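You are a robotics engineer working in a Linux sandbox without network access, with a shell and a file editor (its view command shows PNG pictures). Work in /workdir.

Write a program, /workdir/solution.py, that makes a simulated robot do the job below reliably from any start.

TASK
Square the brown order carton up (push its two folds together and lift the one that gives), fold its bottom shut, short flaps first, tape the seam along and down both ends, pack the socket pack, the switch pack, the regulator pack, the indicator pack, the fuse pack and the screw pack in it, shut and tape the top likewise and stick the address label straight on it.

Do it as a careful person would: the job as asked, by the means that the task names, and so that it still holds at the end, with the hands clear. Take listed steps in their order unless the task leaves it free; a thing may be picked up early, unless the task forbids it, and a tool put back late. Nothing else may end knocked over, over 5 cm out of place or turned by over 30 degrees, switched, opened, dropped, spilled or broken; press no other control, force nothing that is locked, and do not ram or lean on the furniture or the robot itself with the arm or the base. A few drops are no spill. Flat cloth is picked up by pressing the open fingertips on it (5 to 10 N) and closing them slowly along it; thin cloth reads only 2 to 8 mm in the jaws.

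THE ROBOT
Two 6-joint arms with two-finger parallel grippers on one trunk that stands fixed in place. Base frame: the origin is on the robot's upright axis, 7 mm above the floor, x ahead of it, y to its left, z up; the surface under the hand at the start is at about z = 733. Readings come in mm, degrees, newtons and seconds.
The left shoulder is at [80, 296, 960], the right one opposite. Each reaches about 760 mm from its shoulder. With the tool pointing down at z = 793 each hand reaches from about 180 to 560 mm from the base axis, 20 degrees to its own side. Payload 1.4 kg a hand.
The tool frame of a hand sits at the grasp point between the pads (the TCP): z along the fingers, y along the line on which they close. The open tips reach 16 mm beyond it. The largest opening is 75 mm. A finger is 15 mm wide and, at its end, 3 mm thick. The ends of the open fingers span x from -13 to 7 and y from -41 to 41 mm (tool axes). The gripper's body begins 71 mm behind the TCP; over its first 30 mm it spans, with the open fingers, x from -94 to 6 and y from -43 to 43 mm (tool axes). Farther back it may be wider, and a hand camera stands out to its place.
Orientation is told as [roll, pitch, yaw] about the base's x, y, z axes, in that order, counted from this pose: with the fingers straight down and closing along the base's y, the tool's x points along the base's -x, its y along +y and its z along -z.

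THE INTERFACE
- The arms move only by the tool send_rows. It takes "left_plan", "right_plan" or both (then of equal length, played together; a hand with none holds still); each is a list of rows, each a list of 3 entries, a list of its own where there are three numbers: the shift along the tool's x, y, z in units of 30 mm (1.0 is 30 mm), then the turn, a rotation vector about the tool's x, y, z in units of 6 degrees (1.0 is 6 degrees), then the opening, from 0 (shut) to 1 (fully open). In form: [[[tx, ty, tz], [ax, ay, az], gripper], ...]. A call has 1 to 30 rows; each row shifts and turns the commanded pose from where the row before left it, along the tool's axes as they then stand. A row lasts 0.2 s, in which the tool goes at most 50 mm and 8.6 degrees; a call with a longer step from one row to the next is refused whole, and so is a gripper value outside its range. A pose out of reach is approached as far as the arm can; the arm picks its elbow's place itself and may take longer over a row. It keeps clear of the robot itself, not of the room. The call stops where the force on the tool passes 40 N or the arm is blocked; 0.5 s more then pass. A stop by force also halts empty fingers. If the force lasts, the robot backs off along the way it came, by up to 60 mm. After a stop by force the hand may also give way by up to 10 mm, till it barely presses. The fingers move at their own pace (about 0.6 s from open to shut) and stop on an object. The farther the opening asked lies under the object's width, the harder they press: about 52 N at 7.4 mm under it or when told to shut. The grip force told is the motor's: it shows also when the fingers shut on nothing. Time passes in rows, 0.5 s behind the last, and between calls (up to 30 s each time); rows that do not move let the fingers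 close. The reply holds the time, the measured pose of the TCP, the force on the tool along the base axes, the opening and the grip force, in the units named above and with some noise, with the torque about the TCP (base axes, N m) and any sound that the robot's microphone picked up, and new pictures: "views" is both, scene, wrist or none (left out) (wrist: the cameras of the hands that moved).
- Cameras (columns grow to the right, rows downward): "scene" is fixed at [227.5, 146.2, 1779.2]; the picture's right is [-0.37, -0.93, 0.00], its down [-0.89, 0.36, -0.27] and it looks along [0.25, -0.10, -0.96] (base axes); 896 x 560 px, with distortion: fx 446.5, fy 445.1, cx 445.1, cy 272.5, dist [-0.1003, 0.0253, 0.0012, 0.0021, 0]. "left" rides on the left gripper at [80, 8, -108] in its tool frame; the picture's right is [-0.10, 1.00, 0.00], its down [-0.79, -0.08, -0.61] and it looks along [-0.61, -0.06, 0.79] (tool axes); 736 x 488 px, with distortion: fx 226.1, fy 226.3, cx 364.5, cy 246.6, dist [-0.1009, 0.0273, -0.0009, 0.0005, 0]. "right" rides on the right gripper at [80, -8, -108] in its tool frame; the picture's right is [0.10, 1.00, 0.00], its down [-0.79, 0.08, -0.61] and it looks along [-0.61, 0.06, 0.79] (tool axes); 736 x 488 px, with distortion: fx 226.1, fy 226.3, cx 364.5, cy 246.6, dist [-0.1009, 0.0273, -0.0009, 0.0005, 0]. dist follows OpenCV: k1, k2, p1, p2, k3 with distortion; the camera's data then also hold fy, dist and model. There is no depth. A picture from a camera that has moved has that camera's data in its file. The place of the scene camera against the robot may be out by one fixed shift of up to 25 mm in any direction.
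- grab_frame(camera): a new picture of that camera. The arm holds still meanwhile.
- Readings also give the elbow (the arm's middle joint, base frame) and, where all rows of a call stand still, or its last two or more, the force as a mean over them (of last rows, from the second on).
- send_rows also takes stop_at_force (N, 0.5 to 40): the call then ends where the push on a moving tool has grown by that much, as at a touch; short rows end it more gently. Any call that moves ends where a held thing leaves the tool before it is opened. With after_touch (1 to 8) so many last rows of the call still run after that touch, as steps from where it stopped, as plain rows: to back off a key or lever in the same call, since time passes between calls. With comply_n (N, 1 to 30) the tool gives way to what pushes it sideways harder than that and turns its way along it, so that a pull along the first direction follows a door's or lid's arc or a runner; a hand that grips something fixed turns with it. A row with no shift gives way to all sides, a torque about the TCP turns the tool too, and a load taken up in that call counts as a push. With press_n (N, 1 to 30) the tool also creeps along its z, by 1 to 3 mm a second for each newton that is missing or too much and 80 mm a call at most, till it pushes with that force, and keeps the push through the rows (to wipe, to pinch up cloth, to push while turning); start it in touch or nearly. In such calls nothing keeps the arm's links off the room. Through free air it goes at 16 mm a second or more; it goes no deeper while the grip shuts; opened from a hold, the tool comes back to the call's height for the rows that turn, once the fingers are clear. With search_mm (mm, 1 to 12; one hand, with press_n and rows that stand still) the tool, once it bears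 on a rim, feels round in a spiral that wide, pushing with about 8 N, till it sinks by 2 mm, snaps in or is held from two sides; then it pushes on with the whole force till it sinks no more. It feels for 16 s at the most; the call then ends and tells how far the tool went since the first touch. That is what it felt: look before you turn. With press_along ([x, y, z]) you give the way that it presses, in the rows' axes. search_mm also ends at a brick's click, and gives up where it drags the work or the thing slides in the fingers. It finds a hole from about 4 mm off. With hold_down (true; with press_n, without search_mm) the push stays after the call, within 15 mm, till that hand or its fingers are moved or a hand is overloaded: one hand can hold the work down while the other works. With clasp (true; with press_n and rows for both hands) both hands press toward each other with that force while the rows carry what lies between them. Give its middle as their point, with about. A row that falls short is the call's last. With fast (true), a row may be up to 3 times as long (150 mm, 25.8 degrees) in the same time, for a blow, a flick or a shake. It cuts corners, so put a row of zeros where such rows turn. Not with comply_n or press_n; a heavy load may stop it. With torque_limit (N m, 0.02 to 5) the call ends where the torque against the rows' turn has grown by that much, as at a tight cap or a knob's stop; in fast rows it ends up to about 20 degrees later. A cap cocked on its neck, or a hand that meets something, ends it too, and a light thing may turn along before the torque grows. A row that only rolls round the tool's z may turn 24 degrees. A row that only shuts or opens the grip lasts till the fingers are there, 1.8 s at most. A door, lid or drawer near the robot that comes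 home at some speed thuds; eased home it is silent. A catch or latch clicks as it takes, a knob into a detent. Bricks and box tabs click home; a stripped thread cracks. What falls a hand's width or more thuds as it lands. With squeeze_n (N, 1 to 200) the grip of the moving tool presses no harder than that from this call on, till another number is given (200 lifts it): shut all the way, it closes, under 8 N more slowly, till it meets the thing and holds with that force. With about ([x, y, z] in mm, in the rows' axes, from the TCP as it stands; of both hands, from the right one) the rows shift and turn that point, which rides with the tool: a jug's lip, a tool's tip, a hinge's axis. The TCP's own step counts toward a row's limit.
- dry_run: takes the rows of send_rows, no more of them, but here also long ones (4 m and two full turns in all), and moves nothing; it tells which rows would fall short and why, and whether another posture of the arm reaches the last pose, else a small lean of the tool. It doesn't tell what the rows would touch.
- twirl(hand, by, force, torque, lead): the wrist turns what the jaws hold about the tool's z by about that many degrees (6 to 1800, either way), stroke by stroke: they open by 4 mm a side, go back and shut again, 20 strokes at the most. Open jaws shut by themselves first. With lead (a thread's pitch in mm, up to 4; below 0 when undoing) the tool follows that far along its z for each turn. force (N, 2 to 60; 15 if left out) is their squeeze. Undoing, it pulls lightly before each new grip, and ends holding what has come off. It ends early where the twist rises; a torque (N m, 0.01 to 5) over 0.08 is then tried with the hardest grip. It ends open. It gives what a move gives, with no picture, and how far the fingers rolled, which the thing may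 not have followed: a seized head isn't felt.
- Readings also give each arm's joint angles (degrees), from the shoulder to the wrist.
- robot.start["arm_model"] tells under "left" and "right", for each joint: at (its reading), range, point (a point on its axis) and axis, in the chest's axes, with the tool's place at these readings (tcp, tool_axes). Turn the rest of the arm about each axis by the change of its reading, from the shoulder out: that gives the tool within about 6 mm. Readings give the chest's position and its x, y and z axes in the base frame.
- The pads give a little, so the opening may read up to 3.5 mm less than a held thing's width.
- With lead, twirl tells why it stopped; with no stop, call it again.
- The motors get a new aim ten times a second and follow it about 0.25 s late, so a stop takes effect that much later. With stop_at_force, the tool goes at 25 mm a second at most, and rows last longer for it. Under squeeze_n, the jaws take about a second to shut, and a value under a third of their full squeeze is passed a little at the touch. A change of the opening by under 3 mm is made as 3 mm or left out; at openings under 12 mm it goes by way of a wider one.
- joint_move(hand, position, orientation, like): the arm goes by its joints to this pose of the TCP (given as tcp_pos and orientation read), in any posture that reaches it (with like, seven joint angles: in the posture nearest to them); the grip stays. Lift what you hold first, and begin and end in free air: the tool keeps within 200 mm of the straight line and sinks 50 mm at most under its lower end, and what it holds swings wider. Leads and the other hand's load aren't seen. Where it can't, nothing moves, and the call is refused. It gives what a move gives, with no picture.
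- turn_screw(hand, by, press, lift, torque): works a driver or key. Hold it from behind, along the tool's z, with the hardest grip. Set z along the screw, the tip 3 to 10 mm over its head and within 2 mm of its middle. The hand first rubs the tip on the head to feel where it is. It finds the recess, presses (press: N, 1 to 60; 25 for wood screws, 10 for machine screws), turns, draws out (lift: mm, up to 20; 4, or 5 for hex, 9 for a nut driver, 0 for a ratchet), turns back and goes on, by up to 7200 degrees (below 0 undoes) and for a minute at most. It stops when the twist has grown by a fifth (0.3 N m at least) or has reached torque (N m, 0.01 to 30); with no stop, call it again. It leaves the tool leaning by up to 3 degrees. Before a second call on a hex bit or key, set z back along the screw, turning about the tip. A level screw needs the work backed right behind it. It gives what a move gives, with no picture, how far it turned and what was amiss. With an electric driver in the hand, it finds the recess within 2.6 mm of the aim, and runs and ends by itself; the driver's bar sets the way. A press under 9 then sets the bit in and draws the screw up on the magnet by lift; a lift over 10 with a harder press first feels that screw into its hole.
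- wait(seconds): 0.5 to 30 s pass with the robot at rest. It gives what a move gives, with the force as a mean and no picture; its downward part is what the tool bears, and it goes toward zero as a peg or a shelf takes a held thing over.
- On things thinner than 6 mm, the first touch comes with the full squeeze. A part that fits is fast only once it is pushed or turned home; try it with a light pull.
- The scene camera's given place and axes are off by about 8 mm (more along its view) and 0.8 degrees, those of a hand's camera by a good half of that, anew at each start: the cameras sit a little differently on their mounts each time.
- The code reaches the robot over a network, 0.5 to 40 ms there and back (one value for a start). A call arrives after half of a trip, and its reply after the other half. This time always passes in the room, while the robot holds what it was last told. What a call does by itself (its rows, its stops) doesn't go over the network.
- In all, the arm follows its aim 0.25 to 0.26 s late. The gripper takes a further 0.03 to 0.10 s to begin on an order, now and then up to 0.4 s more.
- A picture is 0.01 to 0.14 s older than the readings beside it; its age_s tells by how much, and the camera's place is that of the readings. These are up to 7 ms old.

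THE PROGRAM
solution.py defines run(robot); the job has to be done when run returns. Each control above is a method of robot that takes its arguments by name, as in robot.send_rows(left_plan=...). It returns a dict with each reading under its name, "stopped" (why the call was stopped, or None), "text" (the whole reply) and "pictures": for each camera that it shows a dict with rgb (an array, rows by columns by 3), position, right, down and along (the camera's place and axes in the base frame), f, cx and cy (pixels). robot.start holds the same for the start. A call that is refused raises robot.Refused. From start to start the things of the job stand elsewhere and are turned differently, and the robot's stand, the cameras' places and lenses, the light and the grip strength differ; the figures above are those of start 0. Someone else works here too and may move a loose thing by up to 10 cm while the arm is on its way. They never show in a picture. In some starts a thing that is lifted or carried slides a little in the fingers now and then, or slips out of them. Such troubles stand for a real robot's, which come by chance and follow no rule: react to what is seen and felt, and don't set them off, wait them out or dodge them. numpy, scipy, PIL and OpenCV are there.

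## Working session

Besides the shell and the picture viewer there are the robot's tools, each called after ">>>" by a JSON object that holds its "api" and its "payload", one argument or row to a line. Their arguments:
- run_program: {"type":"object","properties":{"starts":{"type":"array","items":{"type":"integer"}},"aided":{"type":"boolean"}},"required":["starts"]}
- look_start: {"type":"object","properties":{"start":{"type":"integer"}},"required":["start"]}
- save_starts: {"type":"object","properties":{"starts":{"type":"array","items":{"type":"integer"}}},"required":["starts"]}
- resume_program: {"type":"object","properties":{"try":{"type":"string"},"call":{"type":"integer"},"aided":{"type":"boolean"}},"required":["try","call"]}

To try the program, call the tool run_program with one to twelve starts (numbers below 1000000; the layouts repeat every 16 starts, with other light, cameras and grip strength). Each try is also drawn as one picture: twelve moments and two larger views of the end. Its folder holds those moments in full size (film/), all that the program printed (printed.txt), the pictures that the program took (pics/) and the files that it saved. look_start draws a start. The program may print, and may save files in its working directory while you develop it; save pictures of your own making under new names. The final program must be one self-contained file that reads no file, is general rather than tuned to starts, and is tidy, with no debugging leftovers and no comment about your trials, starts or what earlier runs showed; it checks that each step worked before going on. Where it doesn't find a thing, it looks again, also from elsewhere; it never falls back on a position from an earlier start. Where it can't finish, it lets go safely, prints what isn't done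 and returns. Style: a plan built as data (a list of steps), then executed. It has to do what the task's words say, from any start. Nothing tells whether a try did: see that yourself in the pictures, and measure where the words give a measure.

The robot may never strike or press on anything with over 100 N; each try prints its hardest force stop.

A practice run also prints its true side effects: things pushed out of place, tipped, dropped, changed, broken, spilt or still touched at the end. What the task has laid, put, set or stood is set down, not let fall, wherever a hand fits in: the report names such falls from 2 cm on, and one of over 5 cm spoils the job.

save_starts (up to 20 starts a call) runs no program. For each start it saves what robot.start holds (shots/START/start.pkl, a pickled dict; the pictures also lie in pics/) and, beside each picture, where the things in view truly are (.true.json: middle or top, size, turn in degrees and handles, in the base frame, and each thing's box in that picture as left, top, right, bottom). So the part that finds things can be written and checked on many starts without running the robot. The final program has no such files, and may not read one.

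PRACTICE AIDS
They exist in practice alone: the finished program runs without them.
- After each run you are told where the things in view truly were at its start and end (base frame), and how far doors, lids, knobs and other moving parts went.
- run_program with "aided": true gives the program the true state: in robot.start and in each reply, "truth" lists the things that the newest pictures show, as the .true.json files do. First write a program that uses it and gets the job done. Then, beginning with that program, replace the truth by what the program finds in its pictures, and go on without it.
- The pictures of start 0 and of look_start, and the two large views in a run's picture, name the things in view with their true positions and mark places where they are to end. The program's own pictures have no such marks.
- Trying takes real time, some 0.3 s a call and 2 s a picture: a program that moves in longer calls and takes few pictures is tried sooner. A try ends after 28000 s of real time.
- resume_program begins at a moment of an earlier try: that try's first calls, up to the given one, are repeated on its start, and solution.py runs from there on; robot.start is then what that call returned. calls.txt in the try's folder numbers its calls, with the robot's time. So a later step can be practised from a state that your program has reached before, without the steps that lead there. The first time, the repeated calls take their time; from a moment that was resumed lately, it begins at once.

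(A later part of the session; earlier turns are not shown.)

View /workdir/my/all16.png

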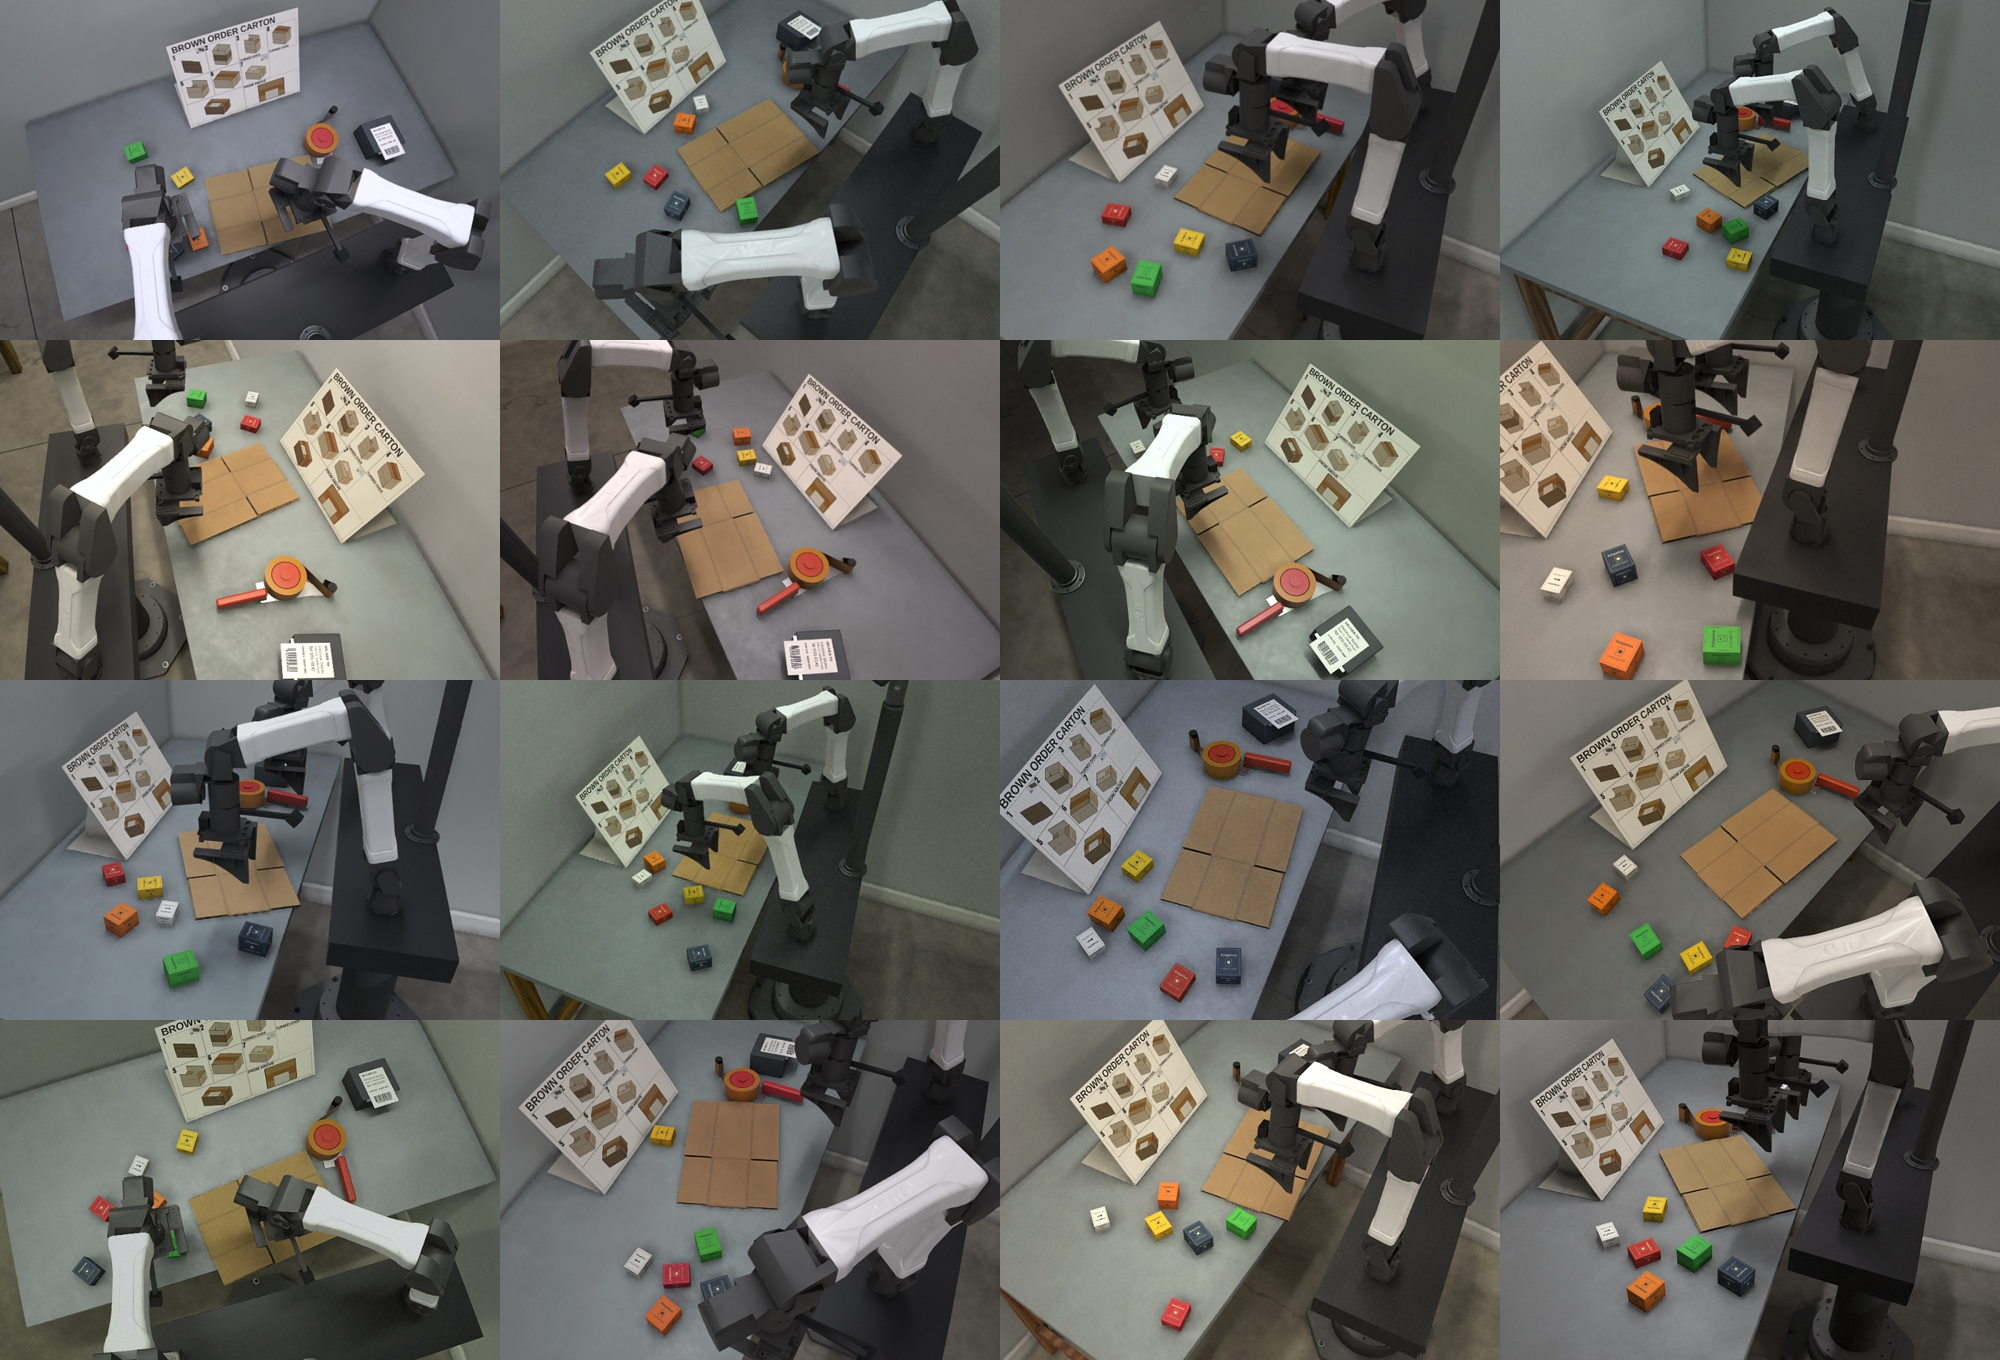

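View /workdir/my/board.png

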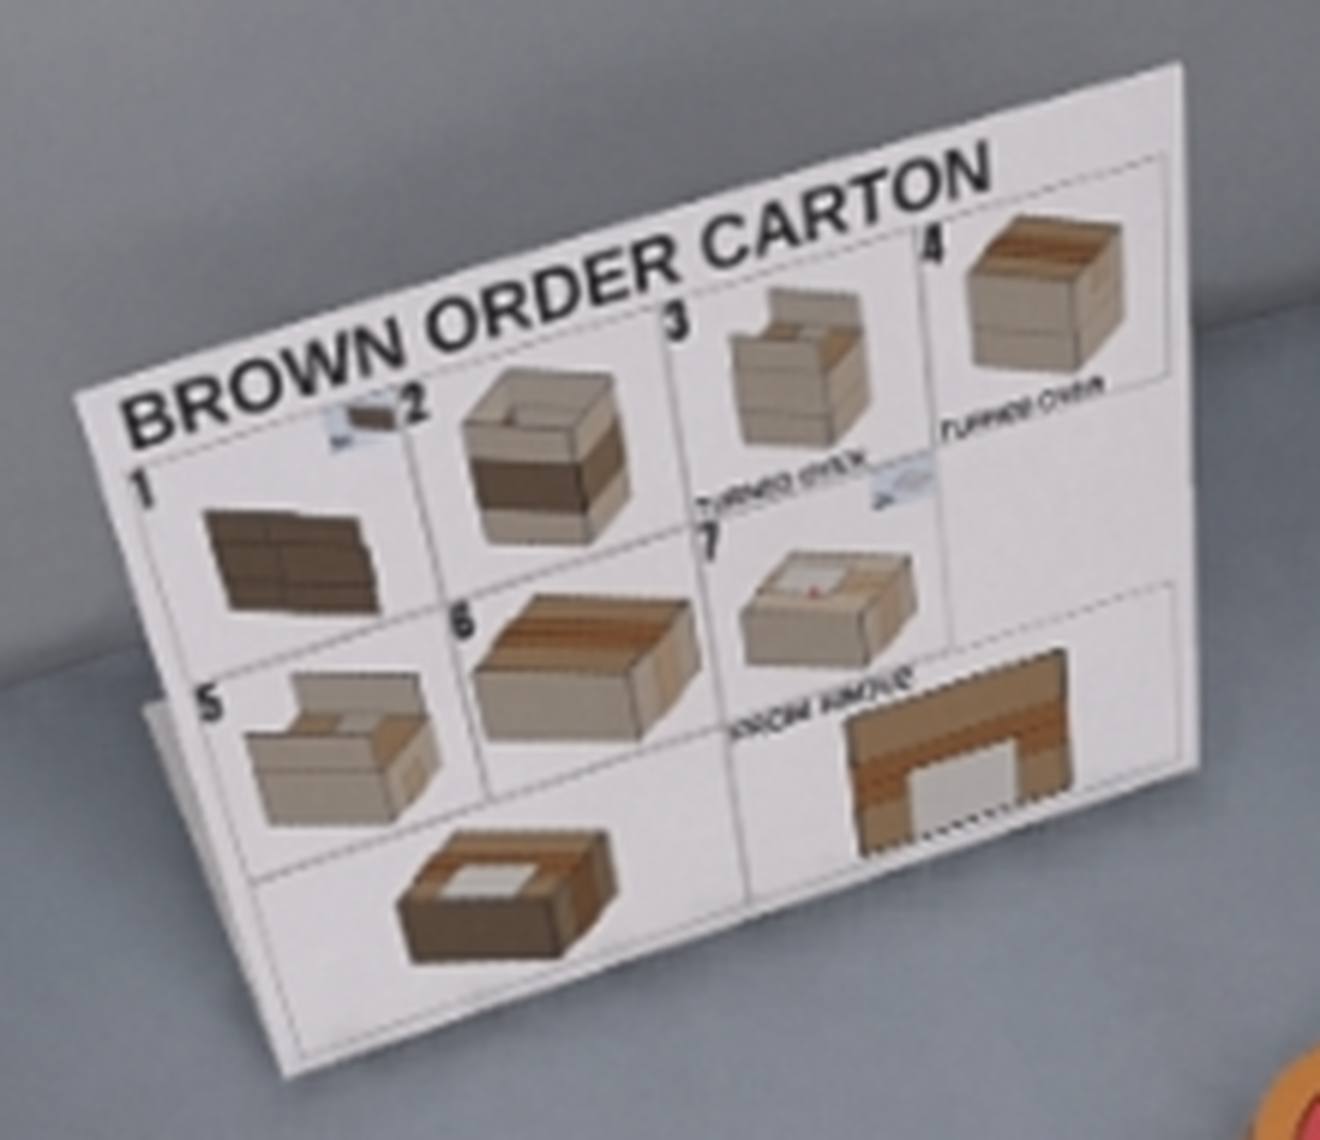

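```bash
cd /workdir && python3 -c "
import json,pickle,numpy as np
for i in range(16):
    T={}
    for c in ['scene','right','left']:
        for t in json.load(open(f'shots/{i}/pics/000_{c}.true.json'))['things']: T[t['name']]=t
    s=pickle.load(open(f'shots/{i}/start.pkl','rb'))
    ins=T['brown order carton inside']
    g=T.get('red tape gun'); l=T['address label']
    print(i,'inside',ins['top'],ins['yaw'],'gun',(g['centre'],g['yaw']) if g else None,'label',l['centre'],l['yaw'],'cam',s['pictures']['scene']['position'],round(s['pictures']['scene']['f']), s['pictures']['left']['f'],s['pictures']['scene']['rgb'].shape,s['pictures']['left']['rgb'].shape)
    print('     L',s['left_tcp_pos'],'R',s['right_tcp_pos'],'chest',s['chest position'], [ (t['centre'][:2]) for n,t in T.items() if 'pack' in n])
names=set()
for i in range(16):
    for c in ['scene','right','left']:
        for t in json.load(open(f'shots/{i}/pics/000_{c}.true.json'))['things']: 
            if t['name'] not in names: names.add(t['name']); print(i,t)
"; pip list 2>/dev/null
```

```text
0 inside [325.0, 21.0, 811.0] -99.0 gun None label [388.0, -503.0, 808.0] -93.0 cam [ 227.5  146.2 1779.2] 446 226.1 (560, 896, 3) (488, 736, 3)
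     L [320.3, 230.0, 1001.2] R [258.6, -73.7, 1003.5] chest [0.1, -0.0, 959.9] [[683.0, 281.0], [332.0, 279.0], [335.0, 189.0], [407.0, 377.0], [540.0, 165.0], [500.0, 303.0]]
1 inside [437.0, 101.0, 822.0] -107.0 gun None label [605.0, -518.0, 818.0] -98.0 cam [ 144.9  524.7 1712.6] 510 226.1 (560, 896, 3) (488, 736, 3)
     L [232.0, 495.5, 1019.5] R [266.5, -63.8, 958.5] chest [0.1, -0.0, 960.0] [[334.0, 183.0], [494.0, 296.0], [672.0, 69.0], [610.0, 266.0], [698.0, 334.0], [688.0, -26.0]]
2 inside [378.0, 129.0, 828.0] -97.0 gun ([386.0, -230.0, 779.0], -7.0) label [439.0, -387.0, 825.0] -97.0 cam [  61.1 1005.5 1688.5] 706 226.1 (560, 896, 3) (488, 736, 3)
     L [277.9, 281.0, 1023.5] R [273.0, -16.3, 964.6] chest [-0.1, -0.2, 960.0] [[487.0, 476.0], [324.0, 330.0], [586.0, 477.0], [660.0, 334.0], [452.0, 341.0], [613.0, 162.0]]
3 inside [369.0, 22.0, 818.0] -114.0 gun None label [388.0, -479.0, 815.0] -94.0 cam [ -89.2 1292.3 1790.6] 706 226.1 (560, 896, 3) (488, 736, 3)
     L [306.0, 251.4, 954.6] R [325.3, -78.9, 955.2] chest [-0.0, -0.1, 959.8] [[319.0, 279.0], [273.0, 141.0], [410.0, 268.0], [453.0, 406.0], [268.0, 378.0], [555.0, 176.0]]
4 inside [517.0, 253.0, 827.0] -163.0 gun ([517.0, -149.0, 777.0], 3.0) label [543.0, -354.0, 823.0] -100.0 cam [ 347.6 -460.1 1685.1] 507 226.1 (560, 896, 3) (488, 736, 3)
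     L [278.2, 379.2, 1007.5] R [270.5, 23.8, 963.7] chest [-0.0, -0.2, 960.1] [[414.0, 599.0], [410.0, 461.0], [407.0, 361.0], [584.0, 443.0], [288.0, 394.0], [615.0, 565.0]]
5 inside [379.0, 161.0, 826.0] -88.0 gun None label [515.0, -336.0, 823.0] -105.0 cam [ 261.5 -447.4 1651. ] 479 226.1 (560, 896, 3) (488, 736, 3)
     L [350.7, 340.6, 962.9] R [271.7, 1.2, 969.8] chest [-0.1, -0.1, 960.1] [[473.0, 557.0], [337.0, 404.0], [625.0, 460.0], [448.0, 366.0], [607.0, 355.0], [641.0, 280.0]]
6 inside [380.0, 51.0, 821.0] -86.0 gun None label [443.0, -443.0, 818.0] -88.0 cam [ 144.4 -476.  1647.8] 494 226.1 (560, 896, 3) (488, 736, 3)
     L [298.2, 256.1, 955.5] R [271.7, -8.7, 958.1] chest [-0.1, 0.0, 960.2] [[499.0, 358.0], [389.0, 435.0], [399.0, 272.0], [494.0, 244.0], [601.0, 265.0], [277.0, 410.0]]
7 inside [276.0, 119.0, 811.0] -55.0 gun None label [589.0, -313.0, 808.0] -112.0 cam [  32.1  913.3 1463.8] 638 226.1 (560, 896, 3) (488, 736, 3)
     L [259.5, 297.4, 947.1] R [270.9, 37.8, 947.7] chest [-0.1, 0.0, 960.1] [[158.0, 512.0], [406.0, 405.0], [310.0, 585.0], [225.0, 329.0], [532.0, 191.0], [502.0, 482.0]]
8 inside [349.0, 149.0, 827.0] -67.0 gun None label [369.0, -438.0, 824.0] -90.0 cam [ 200.7 1145.3 1556.6] 706 226.1 (560, 896, 3) (488, 736, 3)
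     L [336.7, 363.4, 963.5] R [271.6, -17.4, 964.8] chest [-0.1, -0.1, 959.9] [[450.0, 486.0], [317.0, 369.0], [627.0, 375.0], [718.0, 209.0], [604.0, 243.0], [532.0, 324.0]]
9 inside [346.0, 5.0, 811.0] -93.0 gun None label [438.0, -506.0, 808.0] -93.0 cam [ -10.8 1214.9 1961.2] 706 226.1 (560, 896, 3) (488, 736, 3)
     L [352.0, 180.7, 949.0] R [254.2, -91.2, 1011.6] chest [0.1, 0.1, 959.8] [[305.0, 208.0], [317.0, 401.0], [598.0, 79.0], [490.0, 281.0], [420.0, 174.0], [608.0, 161.0]]
10 inside [442.0, 67.0, 813.0] -88.0 gun None label [525.0, -463.0, 810.0] -125.0 cam [ 287.   651.7 1672.3] 654 226.1 (560, 896, 3) (488, 736, 3)
     L [270.3, 577.7, 951.5] R [266.0, -41.1, 984.0] chest [-0.1, 0.1, 960.0] [[602.0, 272.0], [410.0, 289.0], [705.0, 265.0], [496.0, 355.0], [696.0, 123.0], [704.0, 338.0]]
11 inside [486.0, 242.0, 826.0] -89.0 gun ([611.0, -114.0, 776.0], 19.0) label [726.0, -303.0, 823.0] -110.0 cam [ 120.1  644.5 1672.7] 557 226.1 (560, 896, 3) (488, 736, 3)
     L [157.6, 542.4, 962.1] R [273.3, 11.0, 962.5] chest [0.0, -0.0, 960.0] [[505.0, 566.0], [381.0, 609.0], [670.0, 584.0], [366.0, 398.0], [399.0, 498.0], [717.0, 488.0]]
12 inside [310.0, 41.0, 823.0] -82.0 gun None label [628.0, -435.0, 819.0] -87.0 cam [ 182.2  120.5 1881.4] 581 226.1 (560, 896, 3) (488, 736, 3)
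     L [304.9, 249.1, 959.3] R [273.0, -18.4, 958.9] chest [0.0, -0.0, 960.1] [[352.0, 236.0], [345.0, 477.0], [481.0, 269.0], [505.0, 407.0], [632.0, 131.0], [595.0, 282.0]]
13 inside [445.0, 102.0, 823.0] -68.0 gun ([555.0, -188.0, 773.0], 2.0) label [536.0, -347.0, 819.0] -81.0 cam [ 209.3  670.  1612.1] 559 226.1 (560, 896, 3) (488, 736, 3)
     L [184.8, 525.8, 994.4] R [269.6, -17.7, 959.3] chest [0.2, 0.1, 960.0] [[436.0, 344.0], [364.0, 438.0], [443.0, 534.0], [466.0, 441.0], [709.0, 97.0], [559.0, 454.0]]
14 inside [402.0, 102.0, 822.0] -86.0 gun None label [509.0, -388.0, 819.0] -107.0 cam [  96.   938.6 1850.1] 706 226.1 (560, 896, 3) (488, 736, 3)
     L [288.7, 271.1, 1020.8] R [273.2, -22.3, 958.9] chest [0.1, 0.3, 960.1] [[414.0, 280.0], [490.0, 369.0], [628.0, 290.0], [432.0, 571.0], [601.0, 383.0], [749.0, 438.0]]
15 inside [348.0, 156.0, 821.0] -46.0 gun None label [469.0, -323.0, 817.0] -95.0 cam [   9.6 1151.2 1554.8] 706 226.1 (560, 896, 3) (488, 736, 3)
     L [250.7, 308.0, 1024.5] R [269.3, 35.8, 957.6] chest [-0.1, -0.0, 960.0] [[372.0, 440.0], [262.0, 466.0], [414.0, 578.0], [479.0, 477.0], [529.0, 336.0], [584.0, 464.0]]
0 {'name': 'brown order carton', 'centre': [371.0, 14.0, 735.0], 'size': [220.0, 106.0, 4.0], 'yaw': -99.0, 'tilt': 0, 'foot_top_z': [733.0, 736.0]}
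0 {'name': 'socket pack', 'centre': [683.0, 281.0, 755.0], 'size': [50.0, 62.0, 44.0], 'yaw': 1.0, 'tilt': 0, 'foot_top_z': [733.0, 777.0], 'box': [303, 227, 338, 260]}
0 {'name': 'brown order carton inside', 'top': [325.0, 21.0, 811.0], 'size': [208.0, 138.0], 'yaw': -99.0}
0 {'name': 'switch pack', 'centre': [332.0, 279.0, 755.0], 'size': [50.0, 62.0, 44.0], 'yaw': -162.0, 'tilt': 0, 'foot_top_z': [733.0, 777.0], 'box': [367, 369, 389, 396]}
0 {'name': 'regulator pack', 'centre': [335.0, 189.0, 754.0], 'size': [50.0, 60.0, 42.0], 'yaw': -93.0, 'tilt': 0, 'foot_top_z': [733.0, 775.0], 'box': [392, 348, 423, 382]}
0 {'name': 'indicator pack', 'centre': [407.0, 377.0, 747.0], 'size': [48.0, 60.0, 28.0], 'yaw': -108.0, 'tilt': 0, 'foot_top_z': [733.0, 761.0]}
0 {'name': 'fuse pack', 'centre': [540.0, 165.0, 749.0], 'size': [48.0, 60.0, 32.0], 'yaw': 12.0, 'tilt': 0, 'foot_top_z': [733.0, 765.0], 'box': [369, 263, 402, 296]}
0 {'name': 'screw pack', 'centre': [500.0, 303.0, 748.0], 'size': [40.0, 55.0, 30.0], 'yaw': -99.0, 'tilt': 0, 'foot_top_z': [733.0, 763.0]}
0 {'name': 'address label', 'centre': [388.0, -503.0, 808.0], 'size': [76.0, 114.0, 0.0], 'yaw': -93.0, 'tilt': 0, 'foot_top_z': [807.0, 809.0], 'box': [649, 201, 697, 254]}
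0 {'name': 'brown order carton back bottom flap', 'centre': [258.0, -120.0, 744.0], 'handles': [[223.0, -151.0, 744.0]], 'moves': 'turns', 'axis': [-0.16, -0.99, 0.0], 'pivot': [295.0, -126.0, 744.0], 'now': 0.0, 'shut_open': [90.0, 0.0], 'box': [498, 329, 596, 373]}
0 {'name': 'brown order carton front bottom flap', 'centre': [281.0, 28.0, 735.0], 'handles': [[257.0, 68.0, 735.0]], 'moves': 'turns', 'axis': [0.16, 0.99, 0.0], 'pivot': [319.0, 22.0, 735.0], 'now': 0.0, 'shut_open': [90.0, 0.0], 'box': [441, 340, 506, 388]}
0 {'name': 'brown order carton back wall', 'centre': [348.0, -134.0, 744.0], 'moves': 'turns', 'axis': [-0.99, 0.16, 0.0], 'pivot': [331.0, -243.0, 742.0], 'now': 178.0, 'shut_open': [90.0, 0.0], 'box': [484, 290, 541, 341]}
0 {'name': 'brown order carton left bottom flap', 'centre': [290.0, 62.0, 741.0], 'handles': [[257.0, 43.0, 742.0]], 'moves': 'turns', 'axis': [-0.16, -0.99, 0.03], 'pivot': [328.0, 56.0, 741.0], 'now': 0.0, 'shut_open': [90.0, 0.0], 'box': [433, 339, 503, 386]}
0 {'name': 'brown order carton left wall', 'centre': [376.0, 48.0, 741.0], 'moves': 'turns', 'axis': [-0.99, 0.16, 0.0], 'pivot': [365.0, -26.0, 742.0], 'now': 2.0, 'shut_open': [90.0, 0.0], 'box': [421, 297, 495, 354]}
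0 {'name': 'brown order carton back top flap', 'centre': [438.0, -149.0, 744.0], 'handles': [[467.0, -153.0, 744.0]], 'moves': 'turns', 'axis': [0.16, 0.99, 0.0], 'pivot': [400.0, -143.0, 744.0], 'now': 0.0, 'shut_open': [90.0, 0.0], 'box': [477, 246, 568, 295]}
0 {'name': 'brown order carton front top flap', 'centre': [461.0, -1.0, 735.0], 'handles': [[491.0, -5.0, 735.0]], 'moves': 'turns', 'axis': [-0.16, -0.99, 0.0], 'pivot': [424.0, 5.0, 735.0], 'now': 0.0, 'shut_open': [90.0, 0.0], 'box': [416, 266, 485, 297]}
1 {'name': 'brown order carton right bottom flap', 'centre': [344.0, -64.0, 747.0], 'handles': [[323.0, -32.0, 747.0]], 'moves': 'turns', 'axis': [0.29, 0.96, -0.03], 'pivot': [380.0, -75.0, 747.0], 'now': -0.0, 'shut_open': [90.0, 0.0]}
2 {'name': 'red tape gun', 'centre': [386.0, -230.0, 779.0], 'size': [307.0, 125.0, 58.0], 'yaw': -7.0, 'tilt': 0, 'foot_top_z': [750.0, 808.0], 'handles': [[291.0, -236.0, 779.0]], 'box': [508, 166, 613, 216]}
4 {'name': 'brown order carton right top flap', 'centre': [378.0, 71.0, 753.0], 'handles': [[386.0, 43.0, 753.0]], 'moves': 'turns', 'axis': [-0.96, -0.29, 0.03], 'pivot': [367.0, 108.0, 753.0], 'now': -0.0, 'shut_open': [90.0, 0.0]}
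4 {'name': 'brown order carton right wall', 'centre': [353.0, 155.0, 753.0], 'moves': 'turns', 'axis': [-0.29, 0.96, 0.0], 'pivot': [425.0, 176.0, 752.0], 'now': 2.0, 'shut_open': [90.0, 0.0]}
6 {'name': 'brown order carton left top flap', 'centre': [512.0, 96.0, 751.0], 'handles': [[542.0, 98.0, 751.0]], 'moves': 'turns', 'axis': [-0.07, 1.0, -0.03], 'pivot': [474.0, 93.0, 751.0], 'now': 0.0, 'shut_open': [90.0, 0.0], 'box': [441, 209, 504, 264]}
```

>>> {"api": "look_start", "payload": {
  "start": 4
}}

```text
time: 0.0
left_tcp_pos: [278.2, 379.2, 1007.5]
left_orientation: [0.9, -0.7, -0.7]
left_contact_force: [0.4, -0.1, 0.3]
left_ft_torque: [0.0, 0.02, -0.02]
left_grip_width: 75.1
left_finger_force: 0.0
left_joint angles: [-16.3, -0.3, 0.0, 98.5, 80.8, 90.7, -17.0]
left_elbow: [78.1, 305.1, 1224.0]
right_tcp_pos: [270.5, 23.8, 963.7]
right_orientation: [0.5, 0.4, 0.2]
right_contact_force: [0.2, -0.3, 0.4]
right_ft_torque: [0.05, 0.01, -0.04]
right_grip_width: 75.1
right_finger_force: 0.1
right_joint angles: [51.6, 32.0, 0.0, 67.2, 80.6, 89.4, 51.4]
right_elbow: [158.9, -175.1, 1184.0]
chest position: [-0.0, -0.2, 960.1]
chest axes: [[1.0, -0.0004, 0.0], [0.0004, 1.0, 0.0], [0.0, 0.0, 1.0]]
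pictures: runs/002_start4/pics/000_scene.png, runs/002_start4/pics/000_right.png, runs/002_start4/pics/000_left.png
```

View /workdir/runs/002_start4/pics/000_scene.png

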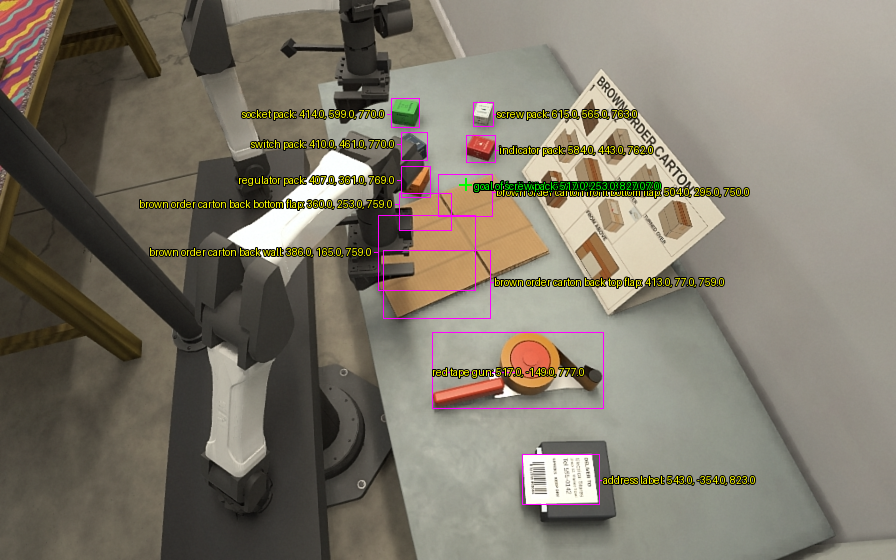

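```bash
cd /workdir && cat > my/cam.py <<'E'
import numpy as np, cv2, json, pickle
def camK(p):
    return np.array([[p['f'],0,p['cx']],[0,p.get('fy',p['f']),p['cy']],[0,0,1.]]), np.array(p.get('dist',[0]*5),float)
def camR(p): return np.array([p['right'],p['down'],p['along']],float)
def project(p,P):
    P=np.asarray(P,float); X=(P-np.array(p['position']))@camR(p).T
    z=np.maximum(X[...,2],1e-3); x=X[...,0]/z; y=X[...,1]/z
    k1,k2,p1,p2,k3=p['dist']; r2=x*x+y*y; s=1+k1*r2+k2*r2*r2+k3*r2**3
    xd=x*s+2*p1*x*y+p2*(r2+2*x*x); yd=y*s+p1*(r2+2*y*y)+2*p2*x*y
    return np.stack([p['f']*xd+p['cx'],p['fy']*yd+p['cy']],-1)
def ortho(p,z,x0=100,x1=1000,y0=-750,y1=750,res=2):
    xs=np.arange(x1,x0,-res); ys=np.arange(y1,y0,-res)
    X,Y=np.meshgrid(xs,ys,indexing='ij')
    uv=project(p,np.stack([X,Y,np.full_like(X,z,dtype=float)],-1)).astype(np.float32)
    return cv2.remap(p['rgb'],uv[...,0],uv[...,1],cv2.INTER_LINEAR)
def truth(i):
    T={}
    for c in ['scene','right','left']:
        for t in json.load(open(f'/workdir/shots/{i}/pics/000_{c}.true.json'))['things']: T[t['name']]=t
    return T
def start(i): return pickle.load(open(f'/workdir/shots/{i}/start.pkl','rb'))
E
cd my && python3 -c "
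from cam import *
from PIL import Image
W=Image.new('RGB',(4*500,4*300))
for i in range(16):
    z=truth(i)['socket pack']['foot_top_z'][0]
    o=ortho(start(i)['pictures']['scene'],z,res=3).copy()
    for sy in (300,-300):
        cv2.circle(o,(int((750-sy)/3),int((1000-60)/3)),int(520/3),(255,255,0),1)
    W.paste(Image.fromarray(o),((i%4)*500,(i//4)*300))
W.save('ortho16.png')
"
```

```text
(no output)
```

View /workdir/my/ortho16.png

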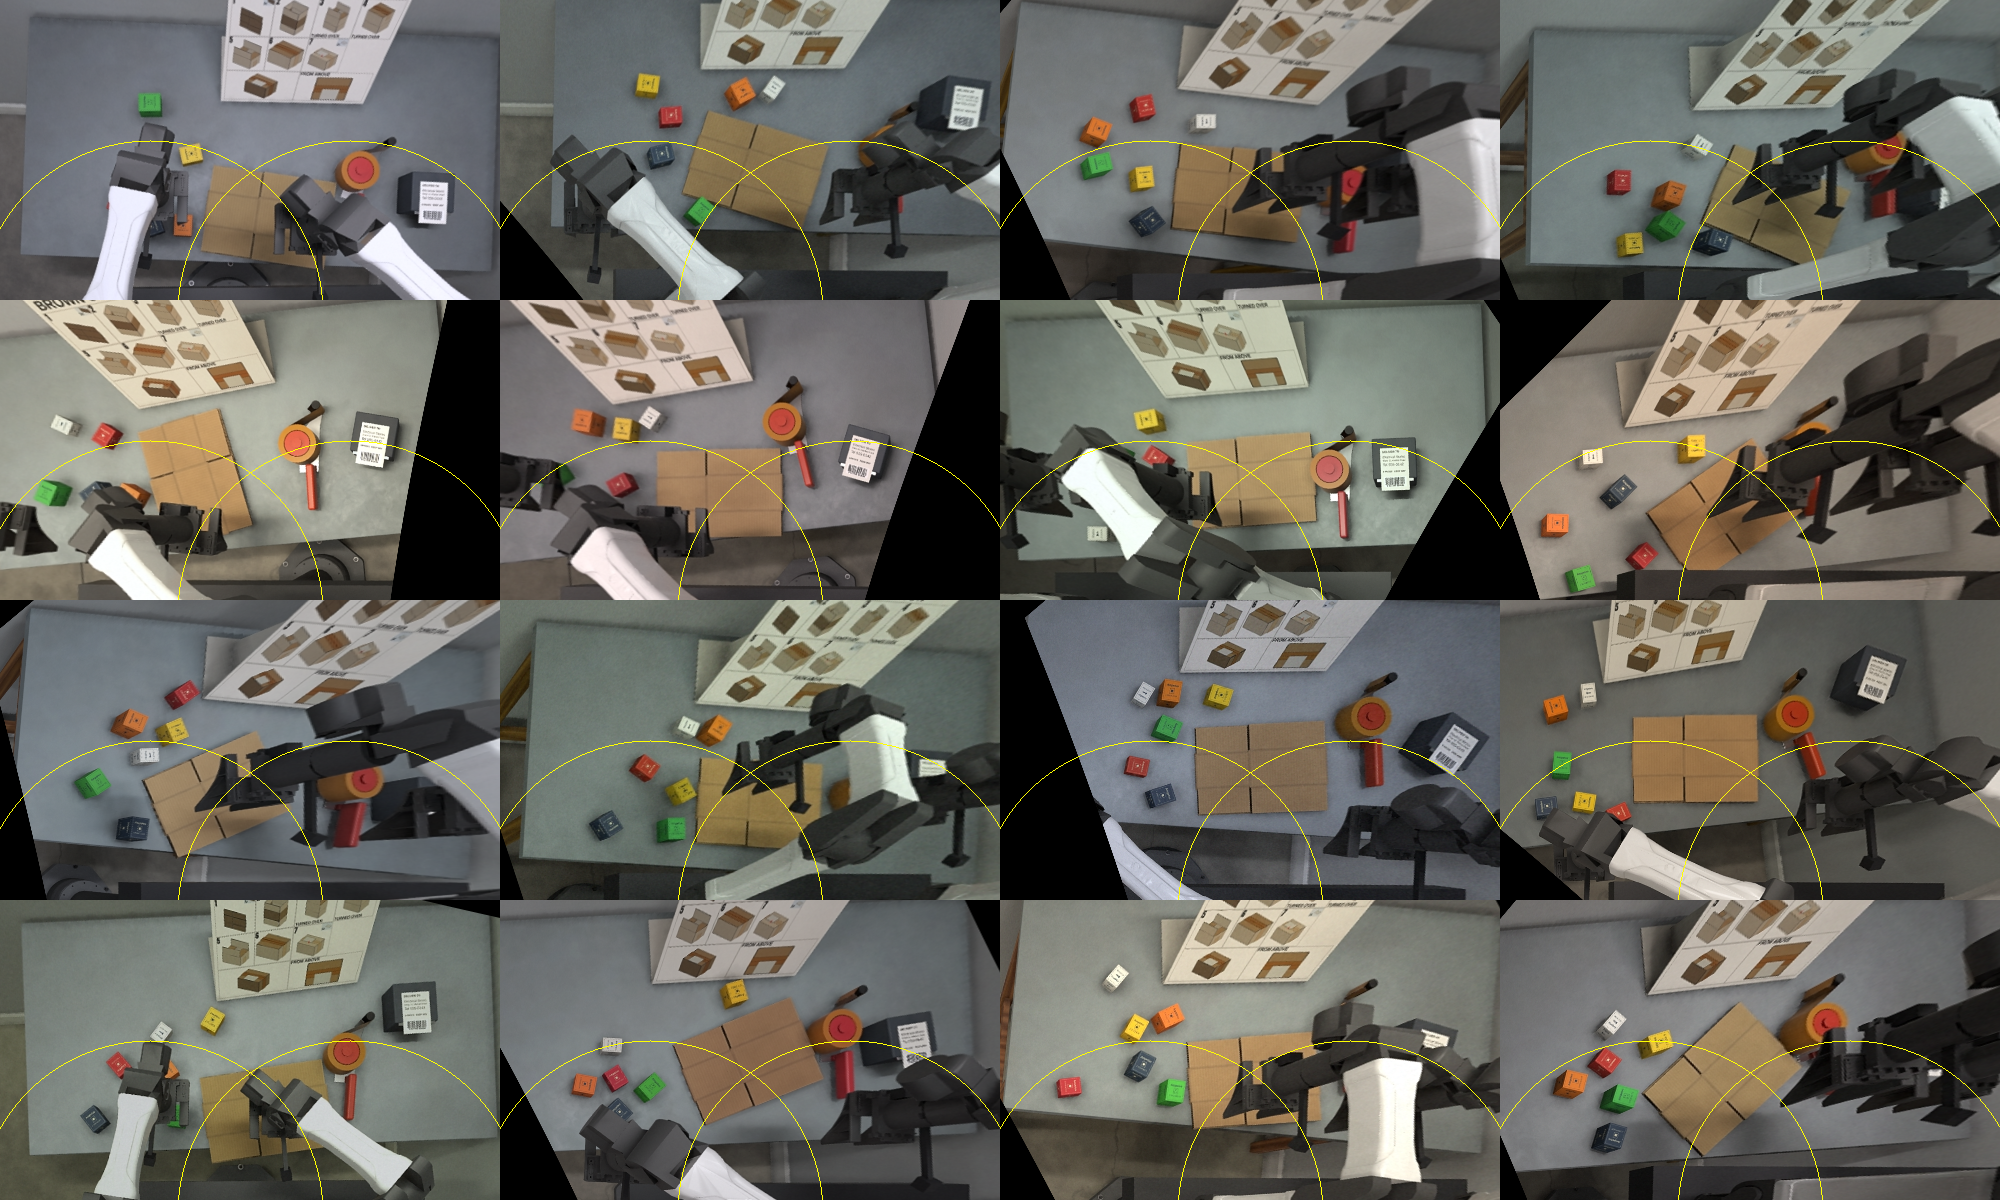

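```bash
cd /workdir && python3 -c "
import importlib
for m in ['mujoco','matplotlib','numba','torch','sklearn','scipy','cv2','numpy','PIL','trimesh']:
    try: print(m, importlib.import_module(m).__version__)
    except Exception as e: print(m,'no')
"; which gcc cc clang; cd my; python3 -c "
from cam import *
np.set_printoptions(precision=2,suppress=True,linewidth=200)
for i in range(0,16,2):
    s=start(i)
    for h in ['left','right']:
        m=s['arm_model'][h]; P=np.array(m['point']); A=np.array(m['axis']); R=np.array(m['tool_axes']).T; t=np.array(m['tcp'])
        M=np.stack([A[5],-A[6]],1); k=np.linalg.lstsq(M,P[6]-P[5],rcond=None)[0]; W=P[5]+k[0]*A[5]
        print(i,h,np.linalg.norm(P[3]-P[1]).round(2),np.linalg.norm(P[4]-P[3]).round(2),np.linalg.norm(W-P[4]).round(2),R.T@(t-W),R.T@(W-P[4]), t+s['chest position']-s[h+'_tcp_pos'], m['at'])
"
```

```text
mujoco 3.10.0
matplotlib no
numba no
torch no
sklearn no
scipy 1.16.1
cv2 4.12.0
numpy 2.3.5
PIL 12.3.0
trimesh no
0 left 263.98 252.21 73.97 [ 44.01  -0.02 166.34] [-0.14  0.52 73.97] [ 0.4 -0.1 -0.1] [12.72, 8.75, 0.0, 90.31, 80.7, 89.55, 12.67]
0 right 264.01 252.33 73.98 [ 43.95  -0.05 166.29] [-0.39 -0.48 73.98] [ 0.2 -0.3 -0.1] [42.78, 14.52, 0.0, 83.05, 83.64, 89.54, 42.31]
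2 left 264.01 252.23 73.97 [ 43.95   0.04 166.25] [ 0.06 -0.02 73.97] [-0.2 -0.1 -0.1] [4.15, -1.65, 0.0, 96.3, 85.11, 90.0, 4.07]
2 right 263.95 252.22 73.99 [ 44.05  -0.05 166.31] [ 0.34  0.34 73.99] [-0.1 -0.1 -0.1] [48.03, 24.86, 0.0, 77.65, 77.51, 90.4, 47.75]
4 left 264.0 252.23 74.07 [ 43.97  -0.03 166.23] [-0.22 -0.76 74.07] [ 0.  -0.3  0.2] [-16.27, -0.3, 0.0, 98.52, 80.83, 90.68, -16.97]
4 right 264.03 252.21 73.98 [ 44.03  -0.03 166.24] [-0.69 -0.51 73.97] [-0.1 -0.1  0.1] [51.61, 32.05, 0.0, 67.2, 80.64, 89.37, 51.39]
6 left 263.97 252.18 73.96 [ 44.     0.01 166.29] [-0.18  1.02 73.95] [-0.2  0.   0.3] [8.46, 3.4, 0.0, 106.71, 70.09, 89.26, 8.2]
6 right 263.96 252.29 74.03 [ 44.    -0.01 166.29] [-0.54 -0.47 74.03] [-0.3  0.2  0.1] [48.55, 25.77, 0.0, 77.91, 76.13, 89.44, 48.16]
8 left 263.97 252.24 74.01 [ 44.02   0.04 166.36] [-0.15 -0.7  74.  ] [-0.5  0.3 -0.1] [-10.86, 11.66, 0.0, 95.41, 72.62, 90.55, -11.72]
8 right 263.99 252.18 74.03 [ 43.93  -0.04 166.3 ] [-0.49 -0.41 74.02] [-0.2  0.1 -0.2] [47.71, 24.07, 0.0, 78.81, 76.79, 89.49, 47.45]
10 left 264.0 252.19 74.02 [ 44.02   0.05 166.29] [-0.9  -0.81 74.01] [-0.2  0.3 -0.1] [-47.13, 22.66, 0.0, 83.86, 72.74, 90.98, -46.86]
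10 right 263.95 252.24 74.0 [ 44.    -0.03 166.35] [-0.32 -0.32 73.99] [0.2 0.2 0.1] [45.9, 20.64, 0.0, 79.33, 81.06, 89.73, 45.48]
12 left 264.01 252.24 74.03 [ 44.02  -0.03 166.31] [-0.07  0.58 74.03] [-0.2  0.   0.1] [9.77, 4.75, 0.0, 104.35, 70.85, 89.56, 9.63]
12 right 264.03 252.24 73.98 [ 44.01   0.09 166.36] [ 0.35  0.28 73.98] [0.1 0.1 0.2] [47.78, 24.32, 0.0, 79.67, 75.89, 90.36, 47.62]
14 left 264.04 252.15 73.95 [ 43.95  -0.01 166.34] [ 0.08 -0.75 73.94] [0.4 0.2 0.1] [6.47, 1.02, 0.0, 94.23, 84.66, 90.63, 6.39]
14 right 263.94 252.19 73.94 [ 44.03  -0.06 166.31] [ 0.5   0.58 73.94] [0.2 0.2 0. ] [47.46, 23.59, 0.0, 80.73, 75.48, 90.6, 47.14]which: no gcc in (/usr/local/sbin:/usr/local/bin:/usr/sbin:/usr/bin:/sbin:/bin)
which: no cc in (/usr/local/sbin:/usr/local/bin:/usr/sbin:/usr/bin:/sbin:/bin)
which: no clang in (/usr/local/sbin:/usr/local/bin:/usr/sbin:/usr/bin:/sbin:/bin)
```

```bash
cd /workdir && cat > my/kin.py <<'E'
import math
import numpy as np
from scipy.spatial.transform import Rotation

SIDE = {"left": 1.0, "right": -1.0}
Q_MIN = np.array([-148.0, -88.0, 2.0, -88.0, 2.0, -118.0])
Q_MAX = np.array([173.0, 118.0, 175.0, 88.0, 178.0, 118.0])
UPPER, FORE, FORE_BEND, WRIST, HAND, CRANK = 264.0, 252.24, math.radians(13.76), 74.0, 166.3, 44.0
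DOWN = np.diag([-1.0, 1.0, -1.0])
EX, EY, EZ = np.eye(3)


def vec(*a):
    return np.array(a, float)


def unit(v):
    v = np.asarray(v, float)
    return v / max(np.linalg.norm(v), 1e-9)


def rot(axis, deg):
    return Rotation.from_rotvec(unit(axis) * math.radians(deg)).as_matrix()


def rotvec(R):
    return np.degrees(Rotation.from_matrix(R).as_rotvec())


def from_rotvec(v):
    return Rotation.from_rotvec(np.radians(v)).as_matrix()


def from_rpy(rpy):
    return Rotation.from_euler("xyz", rpy, degrees=True).as_matrix() @ DOWN


def to_rpy(R):
    return Rotation.from_matrix(R @ DOWN).as_euler("xyz", degrees=True)


def tool(z, x):
    z = unit(z)
    y = unit(np.cross(z, x))
    return np.column_stack([np.cross(y, z), y, z])


def fk(hand, q, full=False):
    s = SIDE[hand]
    q1, q2, q3, q4, q5, q6 = np.radians(q)
    a = -s * q1
    r, n = vec(math.cos(a), math.sin(a), 0), vec(-math.sin(a), math.cos(a), 0)
    way = lambda t: r * math.sin(t) + EZ * math.cos(t)
    sh = vec(60, 300 * s, 960) + 20 * r
    el = sh + UPPER * way(q2)
    j4 = el + FORE * way(q2 + q3 - FORE_BEND)
    d = way(q2 + q3 + q4)
    w = j4 + WRIST * d
    b = s * (q5 - math.pi / 2)
    z = d * math.cos(b) + n * math.sin(b) * s
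    x0 = np.cross(n, d)
    y0 = np.cross(z, x0)
    c = -s * q6
    x = x0 * math.cos(c) + y0 * math.sin(c)
    R = np.column_stack([x, np.cross(z, x), z])
    p = w + HAND * z + CRANK * x
    return (p, R, [sh, el, j4, w]) if full else (p, R)


def ik(hand, p, R):
    s = SIDE[hand]
    x, z = R[:, 0], R[:, 2]
    w = p - HAND * z - CRANK * x - vec(60, 300 * s, 960)
    a = math.atan2(w[1], w[0])
    r, n = vec(math.cos(a), math.sin(a), 0), vec(-math.sin(a), math.cos(a), 0)
    t = math.atan2(z @ r, z[2]) % (2 * math.pi)
    d = r * math.sin(t) + EZ * math.cos(t)
    q5 = math.pi / 2 + math.asin(max(-1, min(1, z @ n)))
    x0 = np.cross(n, d)
    q6 = -s * math.atan2(x @ np.cross(z, x0), x @ x0)
    u, v = w @ r - 20 - WRIST * math.sin(t), w[2] - WRIST * math.cos(t)
    L = math.hypot(u, v)
    c = (L * L - UPPER ** 2 - FORE ** 2) / (2 * UPPER * FORE)
    e = math.acos(max(-1, min(1, c)))
    q2 = math.atan2(u, v) - math.atan2(FORE * math.sin(e), UPPER + FORE * math.cos(e))
    q3 = e + FORE_BEND
    q = np.degrees([-s * a, q2, q3, t - q2 - q3, q5, q6])
    margin = min((q - Q_MIN).min(), (Q_MAX - q).min(), UPPER + FORE - L)
    return q, margin
E
cd my; python3 -c "
from cam import *
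from kin import *
np.set_printoptions(precision=2,suppress=True,linewidth=200)
for i in range(0,16,3):
    s=start(i)
    for h in ['left','right']:
        m=s['arm_model'][h]; R=np.array(m['tool_axes']).T; t=np.array(m['tcp'])+[0,0,960]
        q=np.delete(m['at'],2)
        p,R2=fk(h,q); print(h,p-t,rotvec(R2.T@R),ik(h,t,R)[0]-q, rotvec(from_rpy(s[h+'_orientation']).T@R))
"
```

```text
left [ 0.    0.04 -0.  ] [-0. -0.  0.] [ 0.01  0.   -0.    0.    0.01  0.01] [-0.01 -0.04  0.05]
right [ 1.8  -1.93 -0.53] [-0.68  0.62 -0.  ] [-0.01 -0.   -0.    0.01  0.92 -0.01] [-0.03  0.01  0.03]
left [ 0.01 -0.04  0.02] [-0.    0.01 -0.  ] [-0.01  0.    0.    0.    0.   -0.01] [-0.03  0.02  0.01]
right [-1.55  2.03  0.35] [ 0.72 -0.51  0.  ] [ 0.    0.01 -0.03  0.02 -0.88 -0.  ] [0.04 0.03 0.  ]
left [-0.01 -0.03 -0.01] [-0.  0.  0.] [-0.    0.   -0.01  0.01  0.   -0.01] [-0.    0.   -0.04]
right [ 2.44 -2.2  -0.61] [-0.75  0.84 -0.  ] [ 0.    0.01 -0.   -0.    1.12 -0.  ] [-0.02 -0.01  0.  ]
left [ 0.01  0.03 -0.07] [ 0.01 -0.01  0.  ] [ 0.   -0.01 -0.01  0.01 -0.    0.  ] [-0.02 -0.01 -0.01]
right [ 1.22 -1.37 -0.36] [-0.48  0.42 -0.  ] [-0.   -0.   -0.01  0.01  0.64 -0.01] [-0.03  0.    0.  ]
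left [ 0.05 -0.01  0.04] [-0.    0.01 -0.  ] [-0.   -0.    0.01 -0.   -0.    0.  ] [ 0.04  0.03 -0.06]
right [-1.54  1.38  0.41] [ 0.49 -0.53 -0.  ] [ 0.    0.   -0.01  0.   -0.72  0.01] [-0.05  0.05 -0.06]
left [ 0.04 -0.    0.02] [-0.    0.   -0.01] [-0.   -0.01  0.01 -0.    0.    0.01] [ 0.04  0.02 -0.01]
right [ 2.49 -1.89 -0.71] [-0.66  0.85  0.01] [-0.   -0.01 -0.    0.    1.08  0.01] [0.04 0.   0.02]
```

```bash
cd /workdir && python3 - <<'E'
s=open('my/kin.py').read()
s=s.replace("b = s * (q5 - math.pi / 2)","b = q5 - math.pi / 2").replace("q5 = math.pi / 2 + math.asin","q5 = math.pi / 2 + s * math.asin")
open('my/kin.py','w').write(s)
E
cat > my/e1.py <<'E'
np.set_printoptions(precision=1,suppress=True,linewidth=200)
import time
def show(tag,r,h,p=None,R=None):
    P=np.array(r[h+'_tcp_pos']); Rm=from_rpy(r[h+'_orientation'])
    print(tag,r['time'],P,r[h+'_orientation'],'F',r[h+'_contact_force'],'q',r[h+'_joint angles'],r['stopped'], (P-p, rotvec(Rm@R.T)) if p is not None else '')
def camlook(h,cam,target):
    best=None
    al=unit(np.array(target,float)-cam)
    s=SIDE[h]
    A=unit([-0.61,-0.06*s,0.79]); Rt=unit([-0.1*s,1,0]); C=tool(A,Rt)
    for a in range(0,360,5):
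        W=tool(al,rot(al,a)@unit(np.cross(al,[0.3,0.1,1])))
        R=W@C.T; p=cam-R@vec(80,8*s,-108)
        q,m=ik(h,p,R)
        if m>3 and (best is None or p[2]>best[0][2]): best=(p,R)
    return best
def run(robot):
    print([k for k in robot.start], dir(robot))
    h='right'
    r=robot.start; show('start',r,h)
    for i in range(4):
        r=robot.send_rows(right_plan=[[[0,0,0],[0,0,0],1]]*2); show('zero',r,h)
    print(r['text'])
    for i in range(3):
        r=robot.send_rows(right_plan=[[[0,-1,0],[0,0,0],1]]*5); show('go',r,h)
        r=robot.send_rows(right_plan=[[[0,1,0],[0,0,0],1]]*5); show('back',r,h)
    for i in range(10):
        r=robot.send_rows(right_plan=[[[0,-1/30,0],[0,0,0],1]]); show('tiny',r,h)
    r=robot.dry_run(right_plan=[[[-20,0,0],[0,0,0],1]]); print(r)
    G=vec(530,-149,777); L=vec(543,-354,810)
    for cam,t in [(G+[0,0,220],G),(G+[100,0,190],G+[110,0,0]),(G+[60,140,150],G+[90,0,0]),(G+[60,-140,190],G+[90,0,0]),(G+[-60,-140,190],G+[-30,0,0]),(G+[-60,140,150],G+[-30,0,0]),(G+[-250,0,150],G+[-30,0,0]),(L+[0,0,200],L),(L+[-170,0,90],L),(L+[-90,130,110],L),(L+[-70,-150,110],L)]:
        b=camlook(h,cam,t)
        if b is None or b[0][2]<860: print('skip',cam,b); continue
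        p,R=b
        t0=time.time()
        try: r=robot.joint_move(hand=h,position=list(p),orientation=list(to_rpy(R)))
        except robot.Refused as e: print('refused',e); continue
        t1=time.time()
        show('jm',r,h,p,R)
        r=robot.grab_frame(camera=h)
        print(t1-t0,time.time()-t1)
    print(r['text'],list(r))
    print(r.get('truth'))
E
cat my/kin.py my/e1.py > solution.py
```

```text
(no output)
```

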